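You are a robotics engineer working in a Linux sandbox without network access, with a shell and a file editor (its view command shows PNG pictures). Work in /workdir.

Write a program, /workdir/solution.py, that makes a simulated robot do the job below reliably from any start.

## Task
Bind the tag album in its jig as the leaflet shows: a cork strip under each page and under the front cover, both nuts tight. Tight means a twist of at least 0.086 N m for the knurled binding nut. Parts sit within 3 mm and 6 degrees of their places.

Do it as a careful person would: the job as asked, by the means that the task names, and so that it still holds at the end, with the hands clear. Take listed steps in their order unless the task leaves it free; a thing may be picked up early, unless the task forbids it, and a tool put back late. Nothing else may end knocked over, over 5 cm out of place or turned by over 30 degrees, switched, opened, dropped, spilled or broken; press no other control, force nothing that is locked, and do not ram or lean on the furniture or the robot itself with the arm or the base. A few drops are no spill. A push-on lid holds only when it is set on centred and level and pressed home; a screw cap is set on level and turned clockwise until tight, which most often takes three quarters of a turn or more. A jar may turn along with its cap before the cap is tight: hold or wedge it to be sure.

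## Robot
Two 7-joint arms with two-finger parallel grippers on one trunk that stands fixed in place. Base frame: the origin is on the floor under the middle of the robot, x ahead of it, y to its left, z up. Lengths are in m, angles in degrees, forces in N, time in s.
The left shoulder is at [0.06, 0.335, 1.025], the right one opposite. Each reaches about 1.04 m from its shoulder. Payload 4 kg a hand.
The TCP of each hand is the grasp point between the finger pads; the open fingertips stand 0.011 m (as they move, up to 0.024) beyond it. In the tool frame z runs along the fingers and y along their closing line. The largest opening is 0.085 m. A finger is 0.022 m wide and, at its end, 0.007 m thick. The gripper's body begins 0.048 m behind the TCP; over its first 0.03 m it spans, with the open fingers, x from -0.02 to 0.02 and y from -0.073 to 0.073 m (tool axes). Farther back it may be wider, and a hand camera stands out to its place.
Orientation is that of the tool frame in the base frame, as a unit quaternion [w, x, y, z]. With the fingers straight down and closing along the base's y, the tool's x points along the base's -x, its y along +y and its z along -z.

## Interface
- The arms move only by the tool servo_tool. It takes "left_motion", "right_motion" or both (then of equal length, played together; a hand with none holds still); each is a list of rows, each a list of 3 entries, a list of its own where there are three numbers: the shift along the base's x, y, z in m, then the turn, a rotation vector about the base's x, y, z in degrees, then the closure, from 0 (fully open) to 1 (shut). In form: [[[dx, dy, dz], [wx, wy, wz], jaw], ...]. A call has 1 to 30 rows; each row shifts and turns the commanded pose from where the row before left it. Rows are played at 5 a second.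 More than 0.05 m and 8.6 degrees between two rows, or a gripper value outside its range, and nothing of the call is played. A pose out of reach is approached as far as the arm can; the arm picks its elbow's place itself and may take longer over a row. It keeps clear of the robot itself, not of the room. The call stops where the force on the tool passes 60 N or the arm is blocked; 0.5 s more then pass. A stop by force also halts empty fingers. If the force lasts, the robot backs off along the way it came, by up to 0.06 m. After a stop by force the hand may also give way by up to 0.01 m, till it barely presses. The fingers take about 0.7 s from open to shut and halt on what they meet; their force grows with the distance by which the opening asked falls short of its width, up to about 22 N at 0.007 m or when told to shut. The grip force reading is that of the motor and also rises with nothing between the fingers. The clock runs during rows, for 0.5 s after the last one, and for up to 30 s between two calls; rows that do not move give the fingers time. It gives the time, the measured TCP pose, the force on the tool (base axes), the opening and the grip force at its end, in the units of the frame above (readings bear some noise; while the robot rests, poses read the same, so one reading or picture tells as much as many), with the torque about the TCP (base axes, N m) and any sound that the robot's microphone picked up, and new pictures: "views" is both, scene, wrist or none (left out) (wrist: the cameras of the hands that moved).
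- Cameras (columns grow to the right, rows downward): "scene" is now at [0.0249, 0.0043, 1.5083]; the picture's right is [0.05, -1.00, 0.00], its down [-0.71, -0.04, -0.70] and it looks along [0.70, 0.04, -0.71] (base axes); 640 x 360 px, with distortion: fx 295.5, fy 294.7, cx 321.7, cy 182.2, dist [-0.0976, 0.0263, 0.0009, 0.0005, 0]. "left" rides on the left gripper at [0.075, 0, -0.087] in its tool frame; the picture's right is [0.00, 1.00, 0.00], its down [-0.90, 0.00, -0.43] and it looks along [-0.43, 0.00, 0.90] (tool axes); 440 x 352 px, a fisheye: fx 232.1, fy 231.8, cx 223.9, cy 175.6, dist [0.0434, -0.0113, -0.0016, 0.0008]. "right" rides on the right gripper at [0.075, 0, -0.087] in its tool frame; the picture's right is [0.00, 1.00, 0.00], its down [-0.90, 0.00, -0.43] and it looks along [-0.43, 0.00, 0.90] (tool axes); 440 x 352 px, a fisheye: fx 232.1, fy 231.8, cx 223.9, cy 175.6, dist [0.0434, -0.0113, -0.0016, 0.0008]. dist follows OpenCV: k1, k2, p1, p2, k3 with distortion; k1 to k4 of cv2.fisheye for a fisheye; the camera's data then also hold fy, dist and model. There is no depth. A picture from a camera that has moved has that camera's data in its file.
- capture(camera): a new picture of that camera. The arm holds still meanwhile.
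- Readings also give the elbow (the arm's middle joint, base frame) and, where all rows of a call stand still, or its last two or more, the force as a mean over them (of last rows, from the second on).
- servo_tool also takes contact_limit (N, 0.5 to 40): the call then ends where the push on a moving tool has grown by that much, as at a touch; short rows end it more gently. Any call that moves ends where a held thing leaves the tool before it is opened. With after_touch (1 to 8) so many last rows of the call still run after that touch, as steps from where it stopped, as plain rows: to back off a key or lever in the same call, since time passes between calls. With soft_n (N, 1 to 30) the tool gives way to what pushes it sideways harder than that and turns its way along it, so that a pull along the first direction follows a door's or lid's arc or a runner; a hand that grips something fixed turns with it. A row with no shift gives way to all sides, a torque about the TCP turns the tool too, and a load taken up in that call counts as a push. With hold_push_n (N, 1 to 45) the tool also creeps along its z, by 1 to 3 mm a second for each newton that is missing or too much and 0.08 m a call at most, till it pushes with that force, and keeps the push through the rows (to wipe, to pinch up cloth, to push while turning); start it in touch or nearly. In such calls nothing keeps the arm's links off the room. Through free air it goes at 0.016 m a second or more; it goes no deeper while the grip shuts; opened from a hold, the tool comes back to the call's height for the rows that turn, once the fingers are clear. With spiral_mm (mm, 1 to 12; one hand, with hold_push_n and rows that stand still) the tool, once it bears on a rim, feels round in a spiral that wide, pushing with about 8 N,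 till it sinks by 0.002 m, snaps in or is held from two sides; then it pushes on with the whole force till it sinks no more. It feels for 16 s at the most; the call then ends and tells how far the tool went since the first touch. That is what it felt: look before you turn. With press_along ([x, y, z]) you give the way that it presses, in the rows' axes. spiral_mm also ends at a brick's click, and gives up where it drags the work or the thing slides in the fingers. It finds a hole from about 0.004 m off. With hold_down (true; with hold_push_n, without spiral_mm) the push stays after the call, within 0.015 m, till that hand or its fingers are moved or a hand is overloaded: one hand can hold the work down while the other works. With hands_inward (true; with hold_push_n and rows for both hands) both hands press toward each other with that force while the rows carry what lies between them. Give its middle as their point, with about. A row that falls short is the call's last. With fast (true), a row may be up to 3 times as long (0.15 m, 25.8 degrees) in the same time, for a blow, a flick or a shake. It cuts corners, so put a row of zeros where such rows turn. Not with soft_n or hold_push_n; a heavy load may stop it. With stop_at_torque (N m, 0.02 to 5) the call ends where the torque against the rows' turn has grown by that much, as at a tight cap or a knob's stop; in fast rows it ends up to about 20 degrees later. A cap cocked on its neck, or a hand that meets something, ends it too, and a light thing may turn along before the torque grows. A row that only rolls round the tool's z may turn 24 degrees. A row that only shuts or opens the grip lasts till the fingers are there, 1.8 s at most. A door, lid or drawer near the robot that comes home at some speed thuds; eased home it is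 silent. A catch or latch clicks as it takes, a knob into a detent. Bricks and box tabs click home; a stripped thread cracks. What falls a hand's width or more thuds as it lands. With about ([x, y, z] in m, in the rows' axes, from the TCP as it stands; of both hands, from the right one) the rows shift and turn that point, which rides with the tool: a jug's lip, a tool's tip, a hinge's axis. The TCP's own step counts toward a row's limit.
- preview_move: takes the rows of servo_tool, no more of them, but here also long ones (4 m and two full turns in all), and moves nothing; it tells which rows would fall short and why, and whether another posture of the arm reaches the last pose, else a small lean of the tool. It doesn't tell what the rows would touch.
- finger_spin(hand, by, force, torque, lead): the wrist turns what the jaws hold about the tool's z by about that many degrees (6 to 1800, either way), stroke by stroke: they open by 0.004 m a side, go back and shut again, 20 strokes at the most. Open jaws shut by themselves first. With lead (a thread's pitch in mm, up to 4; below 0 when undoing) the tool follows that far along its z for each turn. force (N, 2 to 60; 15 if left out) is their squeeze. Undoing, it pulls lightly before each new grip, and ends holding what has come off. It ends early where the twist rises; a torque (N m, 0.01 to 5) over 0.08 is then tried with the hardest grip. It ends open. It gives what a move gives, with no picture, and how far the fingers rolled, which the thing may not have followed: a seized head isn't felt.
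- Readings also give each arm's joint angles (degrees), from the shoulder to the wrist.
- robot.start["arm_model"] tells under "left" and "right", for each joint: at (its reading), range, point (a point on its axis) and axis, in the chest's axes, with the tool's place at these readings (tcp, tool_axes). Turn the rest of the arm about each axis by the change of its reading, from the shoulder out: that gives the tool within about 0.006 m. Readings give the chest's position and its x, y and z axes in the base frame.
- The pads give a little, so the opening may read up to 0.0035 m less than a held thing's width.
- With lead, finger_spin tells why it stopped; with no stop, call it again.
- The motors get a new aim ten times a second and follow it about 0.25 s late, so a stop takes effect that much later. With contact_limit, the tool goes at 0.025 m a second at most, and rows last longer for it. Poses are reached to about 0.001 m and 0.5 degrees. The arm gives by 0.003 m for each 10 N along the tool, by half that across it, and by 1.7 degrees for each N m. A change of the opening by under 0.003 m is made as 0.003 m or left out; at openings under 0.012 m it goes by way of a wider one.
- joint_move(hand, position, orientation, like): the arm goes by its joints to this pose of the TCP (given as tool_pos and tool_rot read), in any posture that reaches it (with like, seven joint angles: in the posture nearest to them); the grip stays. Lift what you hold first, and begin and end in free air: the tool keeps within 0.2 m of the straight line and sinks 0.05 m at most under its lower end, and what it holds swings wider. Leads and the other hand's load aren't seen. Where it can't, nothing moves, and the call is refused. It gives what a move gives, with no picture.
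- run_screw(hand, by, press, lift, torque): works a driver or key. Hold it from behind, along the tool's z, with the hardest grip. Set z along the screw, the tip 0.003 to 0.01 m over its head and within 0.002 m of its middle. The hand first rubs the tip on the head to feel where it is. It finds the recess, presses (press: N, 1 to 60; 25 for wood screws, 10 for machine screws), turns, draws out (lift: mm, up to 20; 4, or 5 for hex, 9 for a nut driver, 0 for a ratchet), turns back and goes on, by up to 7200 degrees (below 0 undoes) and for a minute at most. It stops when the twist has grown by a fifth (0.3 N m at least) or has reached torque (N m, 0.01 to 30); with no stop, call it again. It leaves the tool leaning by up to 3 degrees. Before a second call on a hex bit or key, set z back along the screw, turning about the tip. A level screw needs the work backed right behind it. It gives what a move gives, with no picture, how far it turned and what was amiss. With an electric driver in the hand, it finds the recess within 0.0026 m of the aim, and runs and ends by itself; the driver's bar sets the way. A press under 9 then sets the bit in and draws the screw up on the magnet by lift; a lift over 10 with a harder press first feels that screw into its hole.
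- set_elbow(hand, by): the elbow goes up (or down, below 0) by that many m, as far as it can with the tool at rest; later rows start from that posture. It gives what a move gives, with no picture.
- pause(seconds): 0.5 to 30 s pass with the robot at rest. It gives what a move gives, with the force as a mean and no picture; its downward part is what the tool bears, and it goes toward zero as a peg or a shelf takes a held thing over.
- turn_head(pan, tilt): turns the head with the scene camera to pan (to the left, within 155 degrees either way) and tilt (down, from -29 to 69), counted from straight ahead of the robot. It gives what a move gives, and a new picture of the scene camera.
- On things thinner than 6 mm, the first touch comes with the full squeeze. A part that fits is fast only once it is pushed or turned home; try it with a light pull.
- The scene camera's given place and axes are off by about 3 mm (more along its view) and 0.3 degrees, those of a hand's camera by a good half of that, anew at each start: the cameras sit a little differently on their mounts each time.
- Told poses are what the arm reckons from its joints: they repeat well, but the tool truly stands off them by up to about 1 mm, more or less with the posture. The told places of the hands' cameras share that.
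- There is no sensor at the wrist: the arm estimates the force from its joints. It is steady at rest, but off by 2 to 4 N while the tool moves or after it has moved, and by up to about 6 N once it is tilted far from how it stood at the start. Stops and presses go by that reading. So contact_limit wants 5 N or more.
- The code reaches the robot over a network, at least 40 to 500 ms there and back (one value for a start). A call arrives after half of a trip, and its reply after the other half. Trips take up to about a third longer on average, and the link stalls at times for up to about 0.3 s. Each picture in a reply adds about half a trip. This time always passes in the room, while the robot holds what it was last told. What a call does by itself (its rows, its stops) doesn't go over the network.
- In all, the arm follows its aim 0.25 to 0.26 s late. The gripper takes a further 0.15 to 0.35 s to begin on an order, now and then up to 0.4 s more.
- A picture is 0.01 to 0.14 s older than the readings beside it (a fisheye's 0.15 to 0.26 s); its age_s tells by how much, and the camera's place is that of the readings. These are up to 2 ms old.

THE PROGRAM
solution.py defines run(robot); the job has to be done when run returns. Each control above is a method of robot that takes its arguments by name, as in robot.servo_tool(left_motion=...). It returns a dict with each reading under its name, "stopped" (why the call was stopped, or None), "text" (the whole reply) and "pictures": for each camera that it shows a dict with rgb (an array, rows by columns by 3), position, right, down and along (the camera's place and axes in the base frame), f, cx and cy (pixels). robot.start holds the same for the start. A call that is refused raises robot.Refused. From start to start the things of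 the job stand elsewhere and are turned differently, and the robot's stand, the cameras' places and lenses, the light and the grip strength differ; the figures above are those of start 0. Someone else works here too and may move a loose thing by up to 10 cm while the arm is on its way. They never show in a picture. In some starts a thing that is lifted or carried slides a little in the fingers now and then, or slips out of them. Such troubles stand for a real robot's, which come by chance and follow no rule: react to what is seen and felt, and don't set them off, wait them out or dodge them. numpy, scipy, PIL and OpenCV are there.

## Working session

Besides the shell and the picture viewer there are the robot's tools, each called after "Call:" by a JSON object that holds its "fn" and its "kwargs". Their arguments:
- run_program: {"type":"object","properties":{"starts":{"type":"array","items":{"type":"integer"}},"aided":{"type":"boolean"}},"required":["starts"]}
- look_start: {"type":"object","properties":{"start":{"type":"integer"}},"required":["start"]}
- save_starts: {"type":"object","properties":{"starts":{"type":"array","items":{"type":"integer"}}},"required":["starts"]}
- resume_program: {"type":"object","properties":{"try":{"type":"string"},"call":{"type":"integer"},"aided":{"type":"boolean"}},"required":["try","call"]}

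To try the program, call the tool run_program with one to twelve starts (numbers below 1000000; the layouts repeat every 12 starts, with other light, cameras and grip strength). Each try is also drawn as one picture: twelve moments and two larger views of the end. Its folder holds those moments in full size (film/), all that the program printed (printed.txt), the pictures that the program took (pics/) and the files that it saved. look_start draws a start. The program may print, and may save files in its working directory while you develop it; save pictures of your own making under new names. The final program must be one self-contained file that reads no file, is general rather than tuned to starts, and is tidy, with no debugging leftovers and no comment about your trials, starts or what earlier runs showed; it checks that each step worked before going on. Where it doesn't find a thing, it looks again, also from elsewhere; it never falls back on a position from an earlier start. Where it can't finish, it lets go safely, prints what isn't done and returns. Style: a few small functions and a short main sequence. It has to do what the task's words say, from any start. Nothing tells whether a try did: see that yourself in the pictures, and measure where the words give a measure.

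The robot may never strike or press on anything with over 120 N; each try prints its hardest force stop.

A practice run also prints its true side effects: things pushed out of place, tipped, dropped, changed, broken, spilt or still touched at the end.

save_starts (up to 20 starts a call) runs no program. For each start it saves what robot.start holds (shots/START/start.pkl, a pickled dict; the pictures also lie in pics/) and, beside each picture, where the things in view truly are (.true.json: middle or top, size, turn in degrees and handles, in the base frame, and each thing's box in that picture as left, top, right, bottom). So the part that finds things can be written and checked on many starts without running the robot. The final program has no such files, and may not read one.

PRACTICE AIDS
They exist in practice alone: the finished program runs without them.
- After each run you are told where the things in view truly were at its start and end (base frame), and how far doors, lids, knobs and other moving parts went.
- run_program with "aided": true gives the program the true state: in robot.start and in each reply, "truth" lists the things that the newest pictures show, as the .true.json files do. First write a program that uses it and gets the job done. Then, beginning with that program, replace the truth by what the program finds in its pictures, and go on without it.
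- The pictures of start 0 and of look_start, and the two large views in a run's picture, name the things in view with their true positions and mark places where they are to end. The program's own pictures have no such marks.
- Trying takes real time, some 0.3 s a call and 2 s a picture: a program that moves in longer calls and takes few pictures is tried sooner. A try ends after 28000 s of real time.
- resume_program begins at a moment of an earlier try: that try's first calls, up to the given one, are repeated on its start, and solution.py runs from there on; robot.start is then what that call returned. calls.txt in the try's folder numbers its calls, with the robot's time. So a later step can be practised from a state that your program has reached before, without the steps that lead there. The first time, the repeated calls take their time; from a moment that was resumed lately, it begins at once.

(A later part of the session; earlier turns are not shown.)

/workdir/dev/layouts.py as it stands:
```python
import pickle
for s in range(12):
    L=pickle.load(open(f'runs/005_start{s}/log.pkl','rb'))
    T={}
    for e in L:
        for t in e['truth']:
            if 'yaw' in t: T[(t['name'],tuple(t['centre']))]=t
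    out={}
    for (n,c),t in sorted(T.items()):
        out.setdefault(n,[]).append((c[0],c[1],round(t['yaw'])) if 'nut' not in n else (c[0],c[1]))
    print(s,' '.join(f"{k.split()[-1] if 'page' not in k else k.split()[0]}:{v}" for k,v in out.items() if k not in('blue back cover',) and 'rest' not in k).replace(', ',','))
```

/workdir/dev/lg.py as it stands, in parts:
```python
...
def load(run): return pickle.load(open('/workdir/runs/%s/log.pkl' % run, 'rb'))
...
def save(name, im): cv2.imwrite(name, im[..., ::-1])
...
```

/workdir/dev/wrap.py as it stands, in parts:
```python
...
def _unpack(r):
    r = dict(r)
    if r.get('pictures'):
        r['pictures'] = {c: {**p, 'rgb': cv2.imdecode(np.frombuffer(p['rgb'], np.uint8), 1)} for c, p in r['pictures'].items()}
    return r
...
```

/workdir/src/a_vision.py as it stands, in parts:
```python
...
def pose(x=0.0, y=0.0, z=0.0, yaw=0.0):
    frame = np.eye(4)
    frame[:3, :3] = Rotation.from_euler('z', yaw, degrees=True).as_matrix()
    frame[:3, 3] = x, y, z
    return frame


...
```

```bash
cd /workdir; cat > dev/tr.sh <<'EOF'
#!/bin/bash
# tr.sh RUN FROM TO : the main lines of a trace
awk -v a=$2 -v b=$3 '{n=$1; gsub(/#/,"",n); if (n+0>=a && n+0<=b) print}' /workdir/runs/$1/trace.txt | grep -v "feel .* False\|let_go\|on_posts\|take True\|tune_camera\|${4:-xxxx}" | sed 's/; the commanded pose.*//; s/ y0.00 t0.00//; s/fro\[[^]]*\] gre\[[^]]*\] pin\[[^]]*\] cor\[[^]]*\] cor\[[^]]*\] cor\[[^]]*\]/../' | cut -c1-170
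EOF
chmod +x dev/tr.sh; dev/tr.sh 015_start4 49 135; echo; dev/tr.sh 015_start2 49 190
```

```text
#49 98s attempt STEP new ['left'] True
#49 98s choose_spot [645.2 -11.6 0.0 y-90.00 t0.00]
#54 107s look_again True nut [647.0 -28.3 0.0 y-0.00 t0.00] true 647 -28 0 y-38 t0 [0.981 0.979 0.993]
#60 SABOTAGE nut u0.08 at [668.4 -35.5 42.7 y0.19 t67.73]
#62 121s TROUBLE sabotage
#79 144s survey jig [724.6 -40.6 0.0 y-90.17 t0.00] .. nut[647 11 0 y0 t0] nut[678 -93 0 y156 t0]
#83 161s look_again True nut [646.8 11.1 -0.0 y-0.00 t0.00] true 647 11 0 y-88 t0 [0.977 0.976 1.007]
#93 176s set_down [612.0 100.0 26.2 y150.00 t0.00]
#98 185s look_again False upturned nut [676.7 -96.7 0.0 y156.00 t0.00] true 678 -96 0 y3 t180 [0.92  0.941 0.144]
#98 185s take False right [30  0  0] gap 0.0343
#102 188s look_again True upturned nut [676.6 -96.6 0.0 y156.00 t0.00] true 678 -96 0 y3 t180 [0.921 0.945 0.171]
#104 193s feel right True off [-0.05 -0.15 -14.91 | 0.11 0.01 0.04] F [-1.0, -0.8, 0.8]
#104 193s TROUBLE the fingers met something beside the upturned nut
#120 213s survey jig [724.6 -40.6 0.0 y-90.17 t0.00] .. nut[677 -92 0 y168 t0] nut[612 100 0 y0 t0]
#123 227s look_again False upturned nut [677.0 -96.4 0.0 y168.00 t0.00] true 678 -96 0 y3 t180 [0.922 0.945 0.163]
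#123 227s take False right [15  0  0] gap 0.0337
#127 230s look_again False lying nut [678.5 -96.3 0.0 y180.00 t0.00] true 678 -96 0 y3 t180 [0.915 0.942 0.243]
#127 230s take False right [15  0  0] gap 0.0337
#131 234s look_again False lying nut [678.9 -96.6 0.0 y168.00 t0.00] true 678 -96 0 y3 t180 [0.917 0.944 0.164]
#131 234s take False right [0 0 0] gap 0.0337
#135 238s look_again True lying nut [678.9 -96.5 0.0 y174.00 t0.00] true 678 -96 0 y3 t180 [0.908 0.937 0.246]

#49 101s attempt STEP new ['left'] True
#49 101s choose_spot [645.7 -5.6 0.0 y-90.00 t0.00]
#54 110s look_again True nut [635.5 -61.7 0.0 y-0.00 t0.00] true 636 -62 0 y-64 t0 [0.981 0.977 0.994]
#60 SABOTAGE nut u1.05 at [629.3 123.8 39.3 y13.35 t58.91]
#62 124s TROUBLE sabotage
#79 146s survey jig [725.2 9.4 0.0 y-90.33 t0.00] .. nut[656 30 0 y0 t0] nut[654 120 0 y0 t0]
#82 160s look_again True nut [655.3 30.8 0.0 y-0.00 t0.00] true 656 31 0 y-81 t0 [0.978 0.977 1.003]
#88 SABOTAGE nut u0.93 at [632.2 117.9 42.9 y17.40 t66.90]
   #90 pause: heard: thud, thud
#90 174s TROUBLE sabotage
#106 196s survey jig [725.2 9.4 0.0 y-90.33 t0.00] .. nut[654 120 0 y0 t0]
#120 228s attempt STEP draw_jig_near [] True
#127 239s attempt STEP new ['left'] True
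#135 255s attempt STEP new ['right'] True
#139 259s threaded False cork strip q0.69
#143 264s look_again True cork strip [684.2 -219.4 10.0 y13.10 t0.00] true 685 -219 10 y13 t0 q1.00
#151 277s see_held q0.92 [665.2 -15.3 66.4 y89.17 t0.78] hand [0.05 0.10 25.45 | 0.10 -0.77 0.34] true 666 -15 68 y89 t0
#155 281s see_held q0.99 [664.5 -15.4 48.0 y89.85 t0.25] hand [-0.12 -0.06 25.79 | 0.16 -0.95 0.48] true 665 -15 50 y90 t0
#155 281s work_down z 48.06 floor 48.5 goal 50.0
#158 284s see_held q0.88 [665.0 -14.8 41.3 y89.73 t0.40] hand [0.16 0.20 25.53 | 0.23 -0.97 0.43] true 666 -15 43 y90 t0
#159 290s rub 1.5 off [0.59 -0.05 1.73 | -0.09 0.00 -0.05] F [-0.1, -0.8, 0.1]
#162 292s see_held q0.82 [664.5 -14.4 39.3 y89.77 t1.35] hand [0.41 -0.22 24.94 | 0.18 0.37 0.39] true 666 -15 40 y90 t1
#162 292s work_down z 40.21 floor 39.0 goal 40.6
#167 305s feel right True off [0.53 0.26 -2.40 | -0.08 0.08 -0.00] F [-0.3, -0.2, 2.3]
#167 305s work_down z 19.40 floor 17.0 goal 20.3
#168 306s press_down 
#172 309s threaded True cork strip q0.92
#172 309s attempt STEP add_layer ['cork strip'] True
#177 317s threaded False green page q0.61
#181 323s look_again True green page [706.8 375.9 10.0 y171.67 t0.00] true 706 376 10 y172 t0 q0.98
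#189 336s see_held q0.91 [647.2 -5.5 67.0 y-90.29 t0.62] hand [-0.31 0.59 18.00 | -0.36 0.19 0.13] true 647 -5 67 y-90 t1
```

```bash
cd /workdir && dev/tr.sh 015_start23 49 200 "feel\|see_held\|work_down\|threaded\|rub"; echo ...; grep -n "TROUBLE" runs/015_start23/trace.txt | cut -c1-70 | head -14
```

```text
#49 90s attempt STEP new ['left'] True
#49 90s choose_spot [644.4 -18.0 0.0 y-90.00 t0.00]
#54 98s look_again True nut [636.3 -108.2 0.0 y-0.00 t0.00] true 637 -108 0 y-90 t0 [0.977 0.974 0.988]
#60 SABOTAGE nut u0.85 at [638.4 -130.8 32.5 y3.52 t40.38]
#62 111s TROUBLE sabotage
#79 130s survey jig [724.9 -40.3 0.0 y-90.20 t0.00] .. nut[635 -22 0 y0 t0] nut[677 -120 0 y0 t0]
#83 146s look_again True nut [634.7 -22.9 0.0 y-0.00 t0.00] true 635 -23 0 y31 t0 [0.974 0.977 1.002]
   #87 servo_tool: stopped in row 2 (left hand): the held thing left the tool
#87 153s TROUBLE the nut slipped out of the fingers
#102 168s survey jig [724.9 -40.3 0.0 y-90.20 t0.00] .. nut[635 -21 0 y0 t0] nut[677 -121 0 y0 t0]
#105 183s look_again True nut [635.4 -22.6 0.0 y-0.00 t0.00] true 635 -23 0 y33 t0 [0.974 0.978 0.996]
#111 SABOTAGE nut u0.97 at [615.8 -132.4 32.6 y-7.60 t44.63]
#113 197s TROUBLE sabotage
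#129 217s survey jig [724.9 -40.3 0.0 y-90.20 t0.00] .. nut[620 -131 0 y-36 t0] nut[677 -120 0 y0 t0]
#129 217s TROUBLE there is no free ground in reach
#142 242s survey jig [724.9 -40.3 0.0 y-90.20 t0.00] .. nut[619 -134 0 y0 t0] nut[677 -121 0 y0 t0]
#145 256s look_again False lying nut [678.2 -120.9 0.0 y-162.00 t0.00] true 677 -122 0 y-60 t180 [0.911 0.951 0.238]
#145 256s take False right [210   0   0] gap 0.0336
#149 260s look_again True lying nut [678.3 -121.5 0.0 y-156.00 t0.00] true 677 -122 0 y-60 t180 [0.912 0.949 0.295]
#155 SABOTAGE lying nut u0.12 at [689.7 -111.9 81.9 y-156.92 t57.74]
#157 274s TROUBLE sabotage
#171 293s survey jig [724.9 -40.3 0.0 y-90.20 t0.00] .. nut[619 -132 0 y-36 t0] nut[581 -86 0 y-48 t0]
#175 309s look_again False lying nut [581.6 -86.9 0.0 y-54.00 t0.00] true 582 -88 -4 y28 t90 [0.854 0.977 0.902]
#175 309s take False left [270   0   0] gap 0.0341
#179 314s look_again False lying nut [582.1 -88.3 0.0 y108.00 t0.00] true 582 -88 -4 y28 t90 [0.904 0.944 0.913]
#179 314s take False left [180   0   0] gap 0.0341
#183 318s look_again False lying nut [581.4 -87.3 0.0 y-66.00 t0.00] true 582 -88 -4 y28 t90 [0.906 0.943 0.889]
#183 318s take False left [0 0 0] gap 0.0341
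#187 321s look_again False lying nut [581.9 -88.3 -0.0 y120.00 t0.00] true 582 -88 -4 y28 t90 [0.908 0.947 0.901]
#187 321s take False left [180   0   0] gap 0.0341
#191 324s look_again True lying nut [582.0 -87.8 0.0 y114.00 t0.00] true 582 -88 -4 y28 t90 [0.903 0.941 0.967]
...
25:#62 111s TROUBLE sabotage
32:#87 153s TROUBLE the nut slipped out of the fingers
40:#113 197s TROUBLE sabotage
43:#129 217s TROUBLE there is no free ground in reach
53:#157 274s TROUBLE sabotage
112:#283 458s TROUBLE the green page slipped out of the fingers
200:#445 709s TROUBLE a front cover is missing
255:#546 853s TROUBLE no nut could be taken
291:#615 945s TROUBLE no nut could be taken
327:#682 1056s TROUBLE no nut could be taken
363:#751 1151s TROUBLE no nut could be taken
402:#824 1263s TROUBLE the lying nut slipped out of the fingers
420:#872 1333s TROUBLE the nut has shifted in the fingers
433:#909 1386s TROUBLE the nut slipped out of the fingers
```

```bash
cd /workdir && dev/tr.sh 015_start2 400 560 "see_held\|work_down\|threaded\|rub" | head -40
```

```text
#404 655s survey jig [645.3 -4.8 0.0 y-90.04 t0.00] nut[654 120 0 y0 t0]
#411 668s nut_on_post False gap 0.0120
#415 672s look_again False upturned nut [653.5 120.2 0.0 y-0.00 t0.00] true 653 121 0 y-168 t180 [0.946 0.96  0.211]
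#415 672s take False left [90  0  0] gap 0.0340
#419 675s look_again True upturned nut [653.6 120.3 0.0 y-0.00 t0.00] true 653 121 0 y-168 t180 [0.947 0.955 0.202]
#422 681s TROUBLE the fingers missed the upturned nut
#437 699s survey jig [645.4 -4.6 0.0 y-89.99 t0.00] nut[728 73 0 y0 t0]
#443 711s nut_on_post False gap 0.0120
#447 716s look_again False upturned nut [727.3 73.5 0.0 y-0.00 t0.00] true 727 74 0 y-173 t180 [0.957 0.957 0.276]
#447 716s take False left [195   0   0] gap 0.0340
#451 724s look_again True upturned nut [727.4 73.7 0.0 y-0.00 t0.00] true 727 74 0 y-173 t180 [0.959 0.964 0.211]
   #457 servo_tool: stopped in row 11 (left hand): the arm was blocked (upper arm on something outside)
#457 735s TROUBLE the left hand did not arrive: stopped in row 11 (left hand): the arm was blocked (upper arm on something outside)
#463 743s set_down [719.7 71.6 27.1 y15.00 t20.00]
#479 764s survey jig [645.3 -4.6 0.0 y-90.03 t0.00] nut[727 74 0 y0 t0]
#486 778s nut_on_post False gap 0.0120
#490 784s look_again False upturned nut [726.0 73.7 0.0 y-0.00 t0.00]  [0.964 0.965 0.239]
#490 784s take False left [210   0   0] gap 0.0340
#494 792s look_again True upturned nut [725.7 74.0 0.0 y-0.00 t0.00]  [0.956 0.962 0.18 ]
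   #500 servo_tool: stopped in row 11 (left hand): the arm was blocked (upper arm on something outside)
#500 802s TROUBLE the left hand did not arrive: stopped in row 11 (left hand): the arm was blocked (upper arm on something outside)
#506 811s set_down [718.8 70.0 26.9 y30.00 t20.00]
#521 830s survey jig [645.2 -4.8 0.0 y-90.07 t0.00] nut[726 73 0 y0 t0]
#527 843s nut_on_post False gap 0.0120
#531 848s look_again False upturned nut [725.6 73.8 0.0 y-0.00 t0.00] true 726 74 0 y-174 t180 [0.956 0.955 0.297]
#531 848s take False left [195   0   0] gap 0.0340
#535 856s look_again True upturned nut [725.7 74.1 0.0 y-0.00 t0.00] true 726 74 0 y-174 t180 [0.96  0.964 0.239]
   #541 servo_tool: stopped in row 11 (left hand): the arm was blocked (upper arm on something outside)
#541 867s TROUBLE the left hand did not arrive: stopped in row 11 (left hand): the arm was blocked (upper arm on something outside)
#547 876s set_down [718.8 70.1 26.7 y30.00 t20.00]
```

```bash
cd /workdir && cat > /tmp/a.py <<'EOF'
import sys; sys.path.insert(0, '/workdir/dev')
from lg import *
log = load('015_start2')
for i in (451, 455, 456, 457):
    r = log[i][2]; print(i, log[i][0], r.get('left_tool_pos'), r.get('left_joint angles'), r.get('left_elbow'))
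print(log[457][2]['text'][:600])
tiles = [S._unpack(log[i][2])['pictures'][log[i][1]['camera']]['rgb'] for i in (415, 419, 447)]
log = load('015_start23')
t2 = [cv2.resize(S._unpack(log[i][2])['pictures'][log[i][1]['camera']]['rgb'][120:237, 150:297], (440, 352), interpolation=cv2.INTER_CUBIC) for i in (175, 179, 183)]
save('pics/a.png', np.vstack([np.hstack(tiles), np.hstack(t2)]))
EOF
python3 /tmp/a.py; ls runs/015_start2/film
```

```text
451 capture None None None
455 servo_tool [0.7195, 0.0715, 0.84] [16.1, 57.6, -26.0, 60.5, 43.4, 56.6, 115.0] [0.401, 0.238, 1.2529]
456 servo_tool [0.7198, 0.0716, 0.897] [15.9, 54.2, -27.6, 56.6, 41.2, 63.0, 118.6] [0.388, 0.2431, 1.273]
457 servo_tool [0.6544, 0.1255, 0.8966] [-24.3, 55.9, -51.5, 80.9, 6.0, 41.1, 108.1] [0.3721, 0.4791, 1.265]
clock: 735.1
left_tool_pos: [0.6544, 0.1255, 0.8966]
left_tool_rot: [-0.098, -0.49, 0.805, -0.319]
left_ft_force: [-0.9, -3.1, 2.7]
left_moment: [0.57, 0.11, 0.14]
left_finger_gap: 0.0196
left_grip_force: 33.8
left_joint angles: [-24.3, 55.9, -51.5, 80.9, 6.0, 41.1, 108.1]
left_elbow: [0.3721, 0.4791, 1.265]
right_tool_pos: [0.557, -0.3121, 1.0015]
right_tool_rot: [-0.001, 0.991, -0.002, 0.131]
right_ft_force: [-2.0, -3.8, -1.8]
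right_moment: [0.64, -0.26, 0.27]
right_finger_gap: 0.0848
right_grip_force: 0.0
right_joint angles: [0.6, 17.9, -2.1, 95.5, 1.5, 51.6, -3.4]
right_elbow: [0.1891, -0.
00_0s.png
01_49s.png
02_88s.png
03_129s.png
04_191s.png
05_283s.png
06_358s.png
07_493s.png
08_674s.png
09_836s.png
10_982s.png
11_1101s.png
```

View /workdir/pics/a.png

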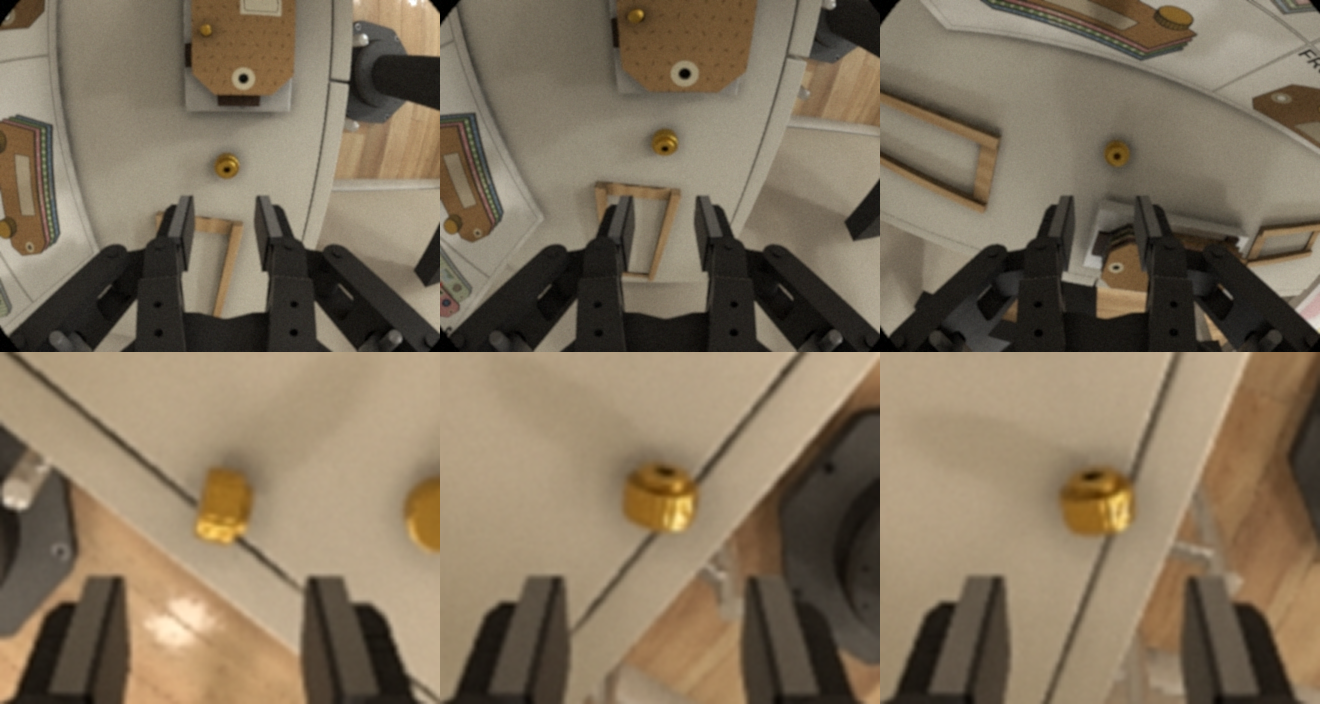

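View /workdir/runs/015_start2/film.png

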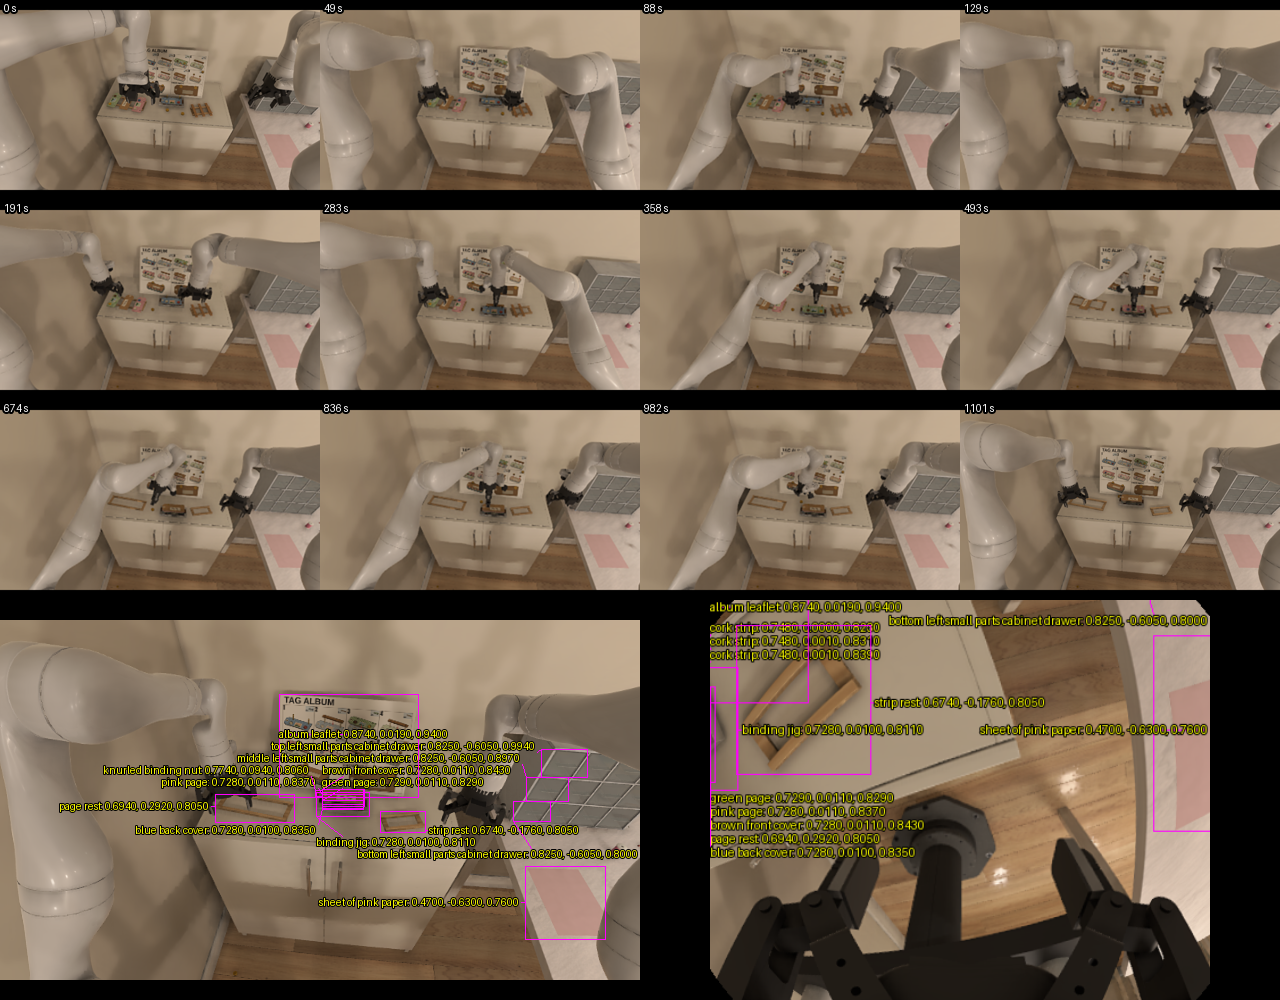

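```bash
cd /workdir && grep "^#4[12][0-9] \|^#45[0-6] " runs/015_start2/trace.txt | cut -c1-150; cat > /tmp/a.py <<'EOF'
import sys, glob; sys.path.insert(0, '/workdir/dev')
from lg import *
log = load('015_start2')
for i in (420, 421, 422, 453, 454): print(i, log[i][2]['text'].replace('\n', ' ')[:230], log[i][2]['stopped'])
for run in ('014_start15', '014_start16', '014_start18', '014_start19', '014_start20', '014_start21', '014_start22', '015_start23'):
    log = load(run)
    e = [(r['left_elbow'][1], i) for i, (n, k, r) in enumerate(log) if 'left_elbow' in r]
    f = [(r['right_elbow'][1], i) for i, (n, k, r) in enumerate(log) if 'right_elbow' in r]
    print(run, sorted(e)[-3:], sorted(f)[:2], log[max(e)[1]][2]['left_tool_pos'])
EOF
python3 /tmp/a.py
```

```text
#410 667s feel left False off [-0.49 0.10 0.39 | 0.00 -0.16 0.01] F [0.4, -1.2, -0.2]
#411 668s nut_on_post False gap 0.0120
#415 672s look_again False upturned nut [653.5 120.2 0.0 y-0.00 t0.00] true 653 121 0 y-168 t180 [0.946 0.96  0.211]
#415 672s take False left [90  0  0] gap 0.0340
#419 675s look_again True upturned nut [653.6 120.3 0.0 y-0.00 t0.00] true 653 121 0 y-168 t180 [0.947 0.955 0.202]
#420 678s feel left False off [0.46 0.22 0.51 | -0.17 0.13 -0.05] F [0.4, -0.3, -0.1]
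#421 680s feel left False off [-0.03 0.02 -0.27 | -0.17 0.13 -0.05] F [-0.4, 0.1, 0.1]
#422 681s TROUBLE the fingers missed the upturned nut
#425 684s let_go 
#451 724s look_again True upturned nut [727.4 73.7 0.0 y-0.00 t0.00] true 727 74 0 y-173 t180 [0.959 0.964 0.211]
#452 727s feel left False off [0.05 -0.41 0.13 | 0.08 0.02 0.04] F [0.8, 0.9, 0.5]
#453 729s feel left False off [-0.51 -0.25 0.23 | 0.08 0.04 0.06] F [-0.2, 0.1, 1.2]
#455 731s take True left [ 15 -20   0] gap 0.0196
420 clock: 678.0 left_tool_pos: [0.6534, 0.112, 0.8451] left_tool_rot: [-0.121, 0.697, -0.696, -0.123] left_ft_force: [0.4, -0.3, -0.1] left_moment: [0.06, 0.07, 0.21] left_finger_gap: 0.034 left_grip_force: 0.1 left_joint angles: [24 None
421 clock: 679.6 left_tool_pos: [0.6536, 0.1122, 0.828] left_tool_rot: [-0.121, 0.697, -0.696, -0.123] left_ft_force: [-0.4, 0.1, 0.1] left_moment: [0.08, -0.04, 0.17] left_finger_gap: 0.034 left_grip_force: 0.1 left_joint angles: [24 None
422 clock: 680.9 left_tool_pos: [0.6537, 0.1122, 0.828] left_tool_rot: [-0.121, 0.697, -0.696, -0.123] left_ft_force: [-0.2, 0.2, 0.2] left_mean force: [-0.25, 0.1, 0.13] left_moment: [0.06, -0.02, 0.2] left_finger_gap: 0.012 left_gri None
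453 clock: 728.6 left_tool_pos: [0.7203, 0.0715, 0.8277] left_tool_rot: [0.172, -0.128, 0.977, 0.022] left_ft_force: [-0.2, 0.1, 1.2] left_moment: [-0.11, -0.07, 0.15] left_finger_gap: 0.034 left_grip_force: 0.0 left_joint angles: [16 None
454 clock: 730.1 left_tool_pos: [0.7204, 0.0713, 0.8281] left_tool_rot: [0.172, -0.127, 0.977, 0.022] left_ft_force: [-0.3, 0.2, 1.1] left_mean force: [-0.22, 0.12, 1.17] left_moment: [-0.13, -0.11, 0.16] left_finger_gap: 0.0196 left_ None
014_start15 [(0.4161, 88), (0.4361, 91), (0.4379, 90)] [(-0.492, 0), (-0.352, 1)] [0.6637, 0.0962, 0.872]
014_start16 [(0.4099, 439), (0.4251, 91), (0.4281, 90)] [(-0.469, 0), (-0.3558, 1)] [0.6459, 0.0917, 0.8729]
014_start18 [(0.4139, 89), (0.4339, 91), (0.4371, 90)] [(-0.4278, 0), (-0.3559, 1)] [0.6617, 0.0981, 0.872]
014_start19 [(0.4049, 89), (0.4251, 91), (0.4269, 90)] [(-0.5411, 0), (-0.3539, 1)] [0.6463, 0.0958, 0.8706]
014_start20 [(0.4159, 100), (0.436, 102), (0.4381, 101)] [(-0.4908, 0), (-0.353, 1)] [0.6623, 0.0966, 0.8721]
014_start21 [(0.4431, 84), (0.4588, 91), (0.4621, 90)] [(-0.475, 0), (-0.3531, 1)] [0.6376, 0.1123, 0.8707]
014_start22 [(0.4141, 89), (0.434, 91), (0.4359, 90)] [(-0.492, 0), (-0.3559, 1)] [0.6617, 0.0937, 0.8727]
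015_start23 [(0.3979, 1120), (0.41, 213), (0.412, 212)] [(-0.529, 0), (-0.3531, 1)] [0.6438, 0.0876, 0.8721]
```

```bash
cd /workdir && cat > /tmp/a.py <<'EOF'
import sys, glob; sys.path.insert(0, '/workdir/dev')
from lg import *
tiles = []
for run in ('015_start2', '014_start16', '014_start21', '014_start19'):
    log = load(run); p = S._unpack(log[0][2])['pictures']['scene']
    K = np.array([[p['f'], 0, p['cx']], [0, p['fy'], p['cy']], [0, 0, 1]]); Rm = np.array([p['right'], p['down'], p['along']])
    xs, ys = np.meshgrid(np.arange(0.3, 1.1, 0.0025), np.arange(0.3, 0.9, 0.0025), indexing='ij')
    pts = np.stack([xs, ys, 0 * xs], -1).reshape(-1, 3)
    uv = cv2.projectPoints((pts - p['position']) @ Rm.T, np.zeros(3), np.zeros(3), K, np.array(p['dist']))[0].reshape(*xs.shape, 2).astype(np.float32)
    im = cv2.remap(p['rgb'], uv[..., 0], uv[..., 1], cv2.INTER_CUBIC)
    for y in (0.45, 0.5, 0.55, 0.6, 0.65, 0.7):
        c = int((y - 0.3) / 0.0025); cv2.line(im, (c, 0), (c, 20), (255, 0, 0)); cv2.line(im, (c, 120), (c, 130), (255, 0, 0))
    tiles.append(im)
save('pics/a.png', np.hstack(tiles))
log = load('015_start2')
print(log[457][2]['text'][-500:])
for i, (n, k, r) in enumerate(log):
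    if 'blocked' in (r.get('stopped') or ''): print(i, r['left_elbow'], r['left_joint angles'])
EOF
python3 /tmp/a.py
```

```text
t_joint angles: [0.6, 17.9, -2.1, 95.5, 1.5, 51.6, -3.4]
right_elbow: [0.1891, -0.334, 1.425]
left joints allow a turn about the tool's z of: [100.0, -330.0]
the left upper arm leant on something, up to 32 N
chest position: [-0.0004, -0.0002, 1.0248]
chest axes: [[1.0, 0.0, 0.0005], [0.0, 1.0, 0.0001], [-0.0005, -0.0001, 1.0]]
head pan, tilt: [6.1, 44.9]
stops so far: 2
stopped in row 11 (left hand): the arm was blocked (upper arm on something outside); the commanded pose is now the measured one
382 [0.3952, 0.4789, 1.231] [-22.8, 61.3, -45.1, 74.0, -0.9, 54.5, 82.1]
457 [0.3721, 0.4791, 1.265] [-24.3, 55.9, -51.5, 80.9, 6.0, 41.1, 108.1]
500 [0.3729, 0.4791, 1.2631] [-24.2, 56.1, -48.8, 79.2, -0.1, 44.5, 104.7]
541 [0.3722, 0.479, 1.265] [-24.2, 55.8, -46.1, 79.7, -6.0, 44.5, 107.8]
584 [0.3689, 0.4781, 1.269] [-24.3, 55.1, -45.3, 80.7, -8.5, 44.5, 110.4]
625 [0.3721, 0.478, 1.265] [-24.3, 55.8, -42.8, 79.6, -13.7, 46.2, 112.6]
668 [0.371, 0.478, 1.2658] [-24.3, 55.5, -42.5, 79.8, -14.1, 46.0, 113.4]
```

View /workdir/pics/a.png

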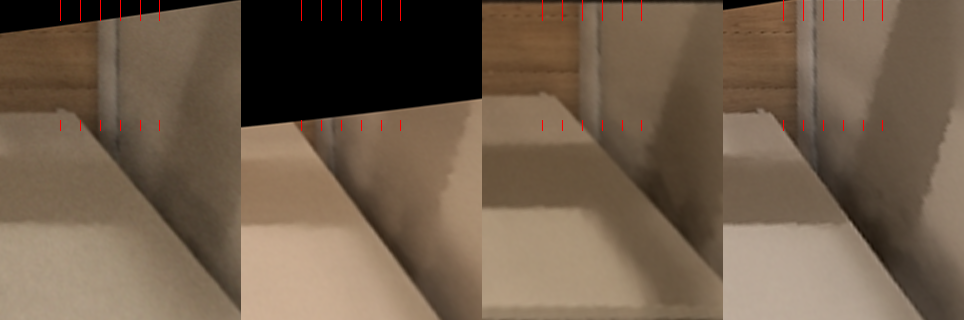

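```bash
cd /workdir && cat > /tmp/a.py <<'EOF'
import sys, glob, os; sys.path.insert(0, '/workdir/dev')
from lg import *
for run in sorted(os.listdir('runs')):
    if not os.path.exists('runs/%s/log.pkl' % run) or run < '010' or run == '015_start2': continue
    log = load(run)
    for i, (n, k, r) in enumerate(log):
        for l in r.get('text', '').split('\n'):
            if 'leant' in l or 'touch' in l and 'arm' in l: print(run, i, l, r.get('left_elbow'))
log = load('014_start16')
for i in range(84, 95):
    r = log[i][2]; print(i, log[i][0], r.get('left_tool_pos'), r.get('left_joint angles'), r.get('left_elbow'))
for run in ('014_start16', '014_start19', '014_start21', '014_start15'):
    log = load(run); e = np.array([r['left_elbow'][1] for n, k, r in log if 'left_elbow' in r]); print(run, np.sort(e)[::-1][:40:3].round(3))
EOF
python3 /tmp/a.py; grep -h choose_spot runs/01[45]*/trace.txt | cut -d' ' -f4,5 | tr '\n' ' '
```

```text
84 servo_tool [0.7254, 0.0634, 0.9123] [-4.5, 64.9, -39.3, 42.7, -1.1, 69.8, 78.4] [0.4371, 0.3668, 1.2069]
85 servo_tool [0.7256, 0.049, 0.8531] [-3.8, 68.8, -38.7, 45.7, -0.6, 63.3, 80.3] [0.4491, 0.363, 1.181]
86 servo_tool [0.7252, 0.0279, 0.8247] [-1.8, 71.2, -38.2, 45.5, -0.4, 60.5, 80.2] [0.4572, 0.3491, 1.1639]
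87 servo_tool [0.7255, 0.028, 0.8247] [-1.7, 71.2, -38.1, 45.4, -0.3, 60.5, 80.0] [0.4572, 0.3491, 1.1639]
88 servo_tool [0.6455, 0.055, 0.8247] [-10.2, 62.1, -40.5, 72.1, -1.4, 45.7, 81.5] [0.4231, 0.403, 1.225]
89 servo_tool [0.6456, 0.0553, 0.8247] [-10.6, 62.4, -40.9, 72.2, -1.6, 45.6, 81.9] [0.4229, 0.4049, 1.2231]
90 servo_tool [0.6459, 0.0917, 0.8729] [-14.8, 58.1, -42.4, 71.8, -2.2, 51.6, 82.4] [0.4011, 0.4281, 1.2511]
91 servo_tool [0.6457, 0.0918, 0.8963] [-14.8, 56.2, -42.7, 70.7, -2.6, 54.0, 81.3] [0.3941, 0.4251, 1.263]
92 servo_tool [0.6465, -0.0125, 0.884] [25.1, 61.9, -19.0, 35.7, 16.6, 83.9, 53.9] [0.398, 0.1781, 1.2251]
93 pause [0.6465, -0.0125, 0.883] [25.1, 62.0, -19.0, 35.8, 16.6, 83.8, 53.9] [0.3979, 0.1781, 1.2241]
94 capture None None None
014_start16 [0.428 0.406 0.393 0.363 0.357 0.356 0.355 0.349 0.338 0.338 0.338 0.338
 0.338 0.338]
014_start19 [0.427 0.405 0.387 0.36  0.351 0.346 0.338 0.335 0.334 0.333 0.333 0.333
 0.333 0.333]
014_start21 [0.462 0.44  0.427 0.418 0.406 0.397 0.384 0.384 0.353 0.349 0.349 0.349
 0.349 0.349]
014_start15 [0.438 0.416 0.383 0.369 0.368 0.368 0.368 0.368 0.368 0.368 0.368 0.368
 0.368 0.368]
[663.6 -8.7 [645.4 -13.3 [662.1 -7.5 [645.1 -12.3 [663.1 -8.6 [637.7 7.3 [661.6 -11.3 [644.1 -18.4 [645.7 -5.6 [644.4 -18.0 [645.2 -11.6 
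```

```bash
cd /workdir && grep -n -B3 -A3 "is bench.right)\|is self.right)" dev/src_v1/*.py dev/src_v2/*.py | grep -v "^--" | cut -c1-170 | head -30; cat > /tmp/a.py <<'EOF'
import sys, glob, os; sys.path.insert(0, '/workdir/dev')
from lg import *
for run in sorted(os.listdir('runs')):
    if not os.path.exists('runs/%s/log.pkl' % run) or run < '006': continue
    log = load(run); s = ''
    for a in ('left', 'right'):
        for i, (n, k, r) in enumerate(log):
            if n == 'servo_tool' and a + '_motion' in k and abs(r[a + '_finger_gap'] - 0.072) < 0.0025 and k[a + '_motion'][0][2] == 1:
                s += ' %s#%d(%.3f %.3f e%.3f)' % (a[0], i, *r[a + '_tool_pos'][:2], r[a + '_elbow'][1])
    print(run, s)
EOF
python3 /tmp/a.py | cut -c1-150
```

```text
dev/src_v1/d_job.py-222-    """Slide the jig over the top to a pose."""
dev/src_v1/d_job.py-223-    for _ in range(4):
dev/src_v1/d_job.py-224-        arm = min(bench.arms, key=lambda arm: max(arm.stretch(jig_grip(arm, end)) for end in (bench.jig, goal))
dev/src_v1/d_job.py:225:                  + 0.02 * (arm is bench.right))
dev/src_v1/d_job.py-226-        follow_jig(bench, see_pile(bench.use(arm), inward(arm, bench.jig)))
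dev/src_v1/d_job.py-227-        if apart(bench.jig, goal) < 2 * MM and abs(wrap(heading(bench.jig) - heading(goal))) < 2:
dev/src_v1/d_job.py-228-            return
dev/src_v2/d_job.py-161-    """Slide the jig over the top to a pose."""
dev/src_v2/d_job.py-162-    for _ in range(4):
dev/src_v2/d_job.py-163-        arm = min(bench.arms, key=lambda arm: max(arm.stretch(jig_grip(arm, end)) for end in (bench.jig, goal))
dev/src_v2/d_job.py:164:                  + 0.02 * (arm is bench.right))
dev/src_v2/d_job.py-165-        follow_jig(bench, see_pile(bench.use(arm), inward(arm, bench.jig)))
dev/src_v2/d_job.py-166-        if apart(bench.jig, goal) < 5 * MM and abs(wrap(heading(bench.jig) - heading(goal))) < 3:
dev/src_v2/d_job.py-167-            returnTraceback (most recent call last):
  File "/tmp/a.py", line 7, in <module>
    for i, (n, k, r) in enumerate(log):
           ^^^^^^^^^
ValueError: too many values to unpack (expected 3)
```

```bash
cd /workdir && sed -i "s/run < '006'/run < '010'/" /tmp/a.py && python3 /tmp/a.py | cut -c1-170; python3 dev/layouts.py 2>/dev/null | head -30 | cut -c1-200
```

```text
010_start1 
010_start2 
010_start5 
010_start8 
011_start8  l#95(0.776 0.078 e0.327) l#96(0.662 0.061 e0.372) l#97(0.662 0.062 e0.372) l#98(0.662 0.062 e0.372) l#99(0.662 0.062 e0.373)
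012_start12  l#83(0.725 0.080 e0.380) l#84(0.646 0.069 e0.406) l#537(0.647 0.068 e0.399) l#538(0.722 0.077 e0.377)
012_start13  l#75(0.725 0.077 e0.375) l#76(0.646 0.064 e0.398) l#492(0.647 0.066 e0.400) l#493(0.727 0.081 e0.376)
012_start14  l#75(0.725 0.081 e0.376) l#76(0.646 0.061 e0.396) l#518(0.645 0.059 e0.392) l#519(0.723 0.082 e0.375)
012_start15 
013_start15 
013_start16 
013_start17  l#75(0.676 0.030 e0.283) l#76(0.639 0.043 e0.297) l#589(0.639 0.042 e0.362) l#590(0.675 0.031 e0.341)
013_start18 
014_start15  l#87(0.775 0.078 e0.348) l#88(0.664 0.060 e0.416) l#409(0.664 0.061 e0.383) l#410(0.772 0.081 e0.340)
014_start16  l#87(0.726 0.028 e0.349) l#88(0.645 0.055 e0.403) l#442(0.645 0.055 e0.393) l#443(0.728 0.029 e0.338)
014_start18  l#87(0.775 0.080 e0.344) l#88(0.665 0.062 e0.414) l#395(0.663 0.062 e0.387) l#396(0.777 0.082 e0.327)
014_start19  l#87(0.726 0.031 e0.347) l#88(0.646 0.059 e0.405) l#395(0.646 0.056 e0.387) l#396(0.727 0.029 e0.335)
014_start20  l#98(0.775 0.079 e0.344) l#99(0.663 0.060 e0.415) l#543(0.663 0.061 e0.385) l#544(0.773 0.081 e0.336)
014_start21  l#87(0.674 0.079 e0.427) l#88(0.638 0.077 e0.440) l#432(0.638 0.076 e0.406) l#433(0.674 0.080 e0.397)
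014_start22  l#87(0.776 0.078 e0.345) l#88(0.661 0.057 e0.413) l#389(0.662 0.059 e0.381) l#390(0.774 0.082 e0.328)
014_start23 
015_start2  l#113(0.726 0.079 e0.397) l#114(0.646 0.065 e0.427) l#684(0.646 0.065 e0.385) l#685(0.729 0.080 e0.363)
015_start23  l#209(0.725 0.029 e0.342) l#210(0.645 0.051 e0.390) l#1123(0.645 0.051 e0.382) l#1124(0.726 0.032 e0.336)
015_start4 
0 leaflet:[(0.89,0.047,-90)] jig:[(0.725,0.01,-90)] cover:[(0.707,0.274,175)] strip:[(0.728,-0.256,-3),(0.731,-0.211,-3),(0.734,-0.166,-3)] green:[(0.715,0.359,175)] nut:[(0.633,0.112),(0.64,0.043)] p
1 leaflet:[(0.879,0.053,-86)] jig:[(0.725,0.01,-90)] cover:[(0.657,0.294,-180)] strip:[(0.669,-0.138,26),(0.689,-0.178,26),(0.708,-0.219,26)] green:[(0.656,0.379,-180)] nut:[(0.639,0.026),(0.65,0.084)
2 leaflet:[(0.874,0.019,-91)] jig:[(0.725,0.01,-90)] cover:[(0.694,0.292,172)] strip:[(0.664,-0.132,13),(0.674,-0.176,13),(0.685,-0.219,13)] green:[(0.706,0.376,172)] nut:[(0.636,-0.062),(0.656,0.031)
3 leaflet:[(0.943,0.088,-90)] jig:[(0.775,0.01,-90)] cover:[(0.734,0.253,169)] strip:[(0.723,-0.129,8),(0.729,-0.174,8),(0.735,-0.218,8)] green:[(0.75,0.336,169)] nut:[(0.664,-0.037),(0.7,0.037)] pink
4 leaflet:[(0.879,-0.024,-88)] jig:[(0.725,-0.04,-90)] cover:[(0.682,0.242,174)] strip:[(0.657,-0.173,5),(0.661,-0.218,5),(0.665,-0.263,5)] green:[(0.691,0.327,174)] nut:[(0.647,-0.028),(0.647,0.011)]
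5 leaflet:[(0.822,-0.06,-88)] jig:[(0.675,-0.04,-90)] cover:[(0.614,0.236,178)] strip:[(0.629,-0.18,20),(0.644,-0.222,20),(0.66,-0.265,20)] green:[(0.616,0.321,178)] nut:[(0.576,-0.092),(0.69,0.091)] 
6 leaflet:[(0.921,0.021,-93)] jig:[(0.775,0.01,-90)] cover:[(0.733,0.272,167)] strip:[(0.71,-0.247,-13),(0.72,-0.203,-13),(0.73,-0.16,-13)] green:[(0.753,0.354,167)] nut:[(0.678,-0.089),(0.684,0.087)]
7 leaflet:[(0.884,-0.021,-91)] jig:[(0.725,-0.04,-90)] cover:[(0.696,0.215,172)] strip:[(0.683,-0.291,-13),(0.692,-0.247,-13),(0.702,-0.204,-13)] green:[(0.708,0.299,172)] nut:[(0.628,-0.118),(0.654,-
8 leaflet:[(0.929,-0.008,-92)] jig:[(0.775,0.01,-90)] cover:[(0.742,0.233,-180)] strip:[(0.715,-0.172,38),(0.742,-0.207,38),(0.77,-0.243,38)] green:[(0.741,0.318,-180)] nut:[(0.664,-0.001),(0.667,-0.0
9 leaflet:[(0.826,-0.004,-94)] jig:[(0.675,0.01,-90)] cover:[(0.619,0.253,174)] strip:[(0.603,-0.237,-14),(0.614,-0.194,-14),(0.625,-0.15,-14)] green:[(0.628,0.338,174)] nut:[(0.588,-0.022),(0.596,0.0
10 leaflet:[(0.929,-0.009,-86)] jig:[(0.775,0.01,-90)] cover:[(0.747,0.235,175)] strip:[(0.705,-0.164,6),(0.71,-0.208,6),(0.714,-0.253,6)] green:[(0.754,0.32,175)] nut:[(0.671,-0.006),(0.699,-0.073)] 
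11 leaflet:[(0.874,-0.063,-94)] jig:[(0.725,-0.04,-90)] cover:[(0.678,0.192,-175)] strip:[(0.659,-0.192,5),(0.662,-0.237,5),(0.666,-0.282,5)] green:[(0.67,0.277,-175)] nut:[(0.635,-0.023),(0.637,-0.10
```

```bash
cd /workdir && cat > /tmp/a.py <<'EOF'
import sys, glob, os; sys.path.insert(0, '/workdir/dev')
from lg import *
log = load('015_start2')
for i in (421, 422, 423, 424, 425):
    n, k, r = log[i]; print(i, k, r['left_tool_pos'], r['left_finger_gap'], r['left_grip_force'], r['left_ft_force'], [l for l in r['text'].split('\n') if ':' not in l or 'heard' in l])
for i in range(370, 440):
    n, k, r = log[i]
    if n == 'capture': print(i, k['camera'], [(t['centre'], t['tilt']) for t in r['truth'] if 'nut' in t['name']])
EOF
python3 /tmp/a.py | cut -c1-260; dev/tr.sh 015_start2 360 404 | tail -22
```

```text
421 {'left_motion': [[[-0.0, 0.0, -0.0036], [-0.0, -0.0, 0.0], 0.6], [[-0.0, 0.0, -0.0036], [-0.0, -0.0, 0.0], 0.6], [[-0.0, 0.0, -0.0036], [-0.0, -0.0, 0.0], 0.6], [[-0.0, 0.0, -0.0036], [-0.0, -0.0, 0.0], 0.6], [[-0.0, 0.0, -0.0036], [-0.0, -0.0, 0.0], 0.6]]
422 {'left_motion': [[[0.0, 0.0, 0.0], [0.0, -0.0, -0.0], 0.8588235294117648]]} [0.6537, 0.1122, 0.828] 0.012 0.0 [-0.2, 0.2, 0.2] []
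423 {'left_motion': [[[0.0, 0.0, 0.0], [0.0, -0.0, -0.0], 0.7176470588235294]]} [0.6537, 0.1122, 0.828] 0.024 0.1 [-0.2, 0.1, 0.2] []
424 {'left_motion': [[[0.0, 0.0, 0.02], [0.0, -0.0, -0.0], 0.7176470588235294]]} [0.6533, 0.1122, 0.8475] 0.024 0.0 [-0.2, 1.1, -0.6] []
425 {'left_motion': [[[0.0, 0.0, 0.0242], [-0.0, -0.0, 0.0], 0.7176470588235294], [[0.0, 0.0, 0.0241], [-0.0, -0.0, 0.0], 0.7176470588235294]]} [0.6535, 0.1126, 0.8962] 0.024 0.1 [-0.7, 0.1, -0.7] []
372 left [([0.653, 0.12, 0.806], 180), ([0.396, 0.436, 0.006], 180)]
376 left [([0.653, 0.12, 0.806], 180), ([0.396, 0.436, 0.006], 180)]
394 left [([0.653, 0.121, 0.806], 180), ([0.396, 0.436, 0.006], 180)]
397 left [([0.653, 0.121, 0.806], 180), ([0.396, 0.436, 0.006], 180)]
401 right [([0.653, 0.121, 0.806], 180), ([0.396, 0.436, 0.006], 180)]
404 right [([0.653, 0.121, 0.806], 180), ([0.396, 0.436, 0.006], 180)]
408 left [([0.653, 0.121, 0.806], 180), ([0.396, 0.436, 0.006], 180)]
415 left [([0.653, 0.121, 0.806], 180), ([0.396, 0.436, 0.006], 180)]
419 left [([0.653, 0.121, 0.806], 180), ([0.396, 0.436, 0.006], 180)]
428 left [([0.727, 0.074, 0.806], 180), ([0.396, 0.436, 0.006], 180)]
431 left [([0.727, 0.074, 0.806], 180), ([0.396, 0.436, 0.006], 180)]
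434 right [([0.727, 0.074, 0.806], 180), ([0.396, 0.436, 0.006], 180)]
437 right [([0.727, 0.074, 0.806], 180), ([0.396, 0.436, 0.006], 180)]
#361 596s threaded True front cover q0.95
#361 596s attempt STEP add_layer ['front cover'] True
#368 608s nut_on_post False gap 0.0120
#372 614s look_again False upturned nut [653.5 120.1 0.0 y-0.00 t0.00] true 653 120 0 y-169 t180 [0.956 0.965 0.214]
#372 614s take False left [165   0   0] gap 0.0340
#376 618s look_again True upturned nut [653.5 119.7 0.0 y-0.00 t0.00] true 653 120 0 y-169 t180 [0.946 0.955 0.17 ]
   #382 servo_tool: stopped in row 10 (left hand): the arm was blocked (upper arm on something outside)
#382 629s TROUBLE the left hand did not arrive: stopped in row 10 (left hand): the arm was blocked (upper arm on something outside)
#388 637s set_down [657.5 112.8 27.6 y120.00 t20.00]
#404 655s survey jig [645.3 -4.8 0.0 y-90.04 t0.00] nut[654 120 0 y0 t0]
```

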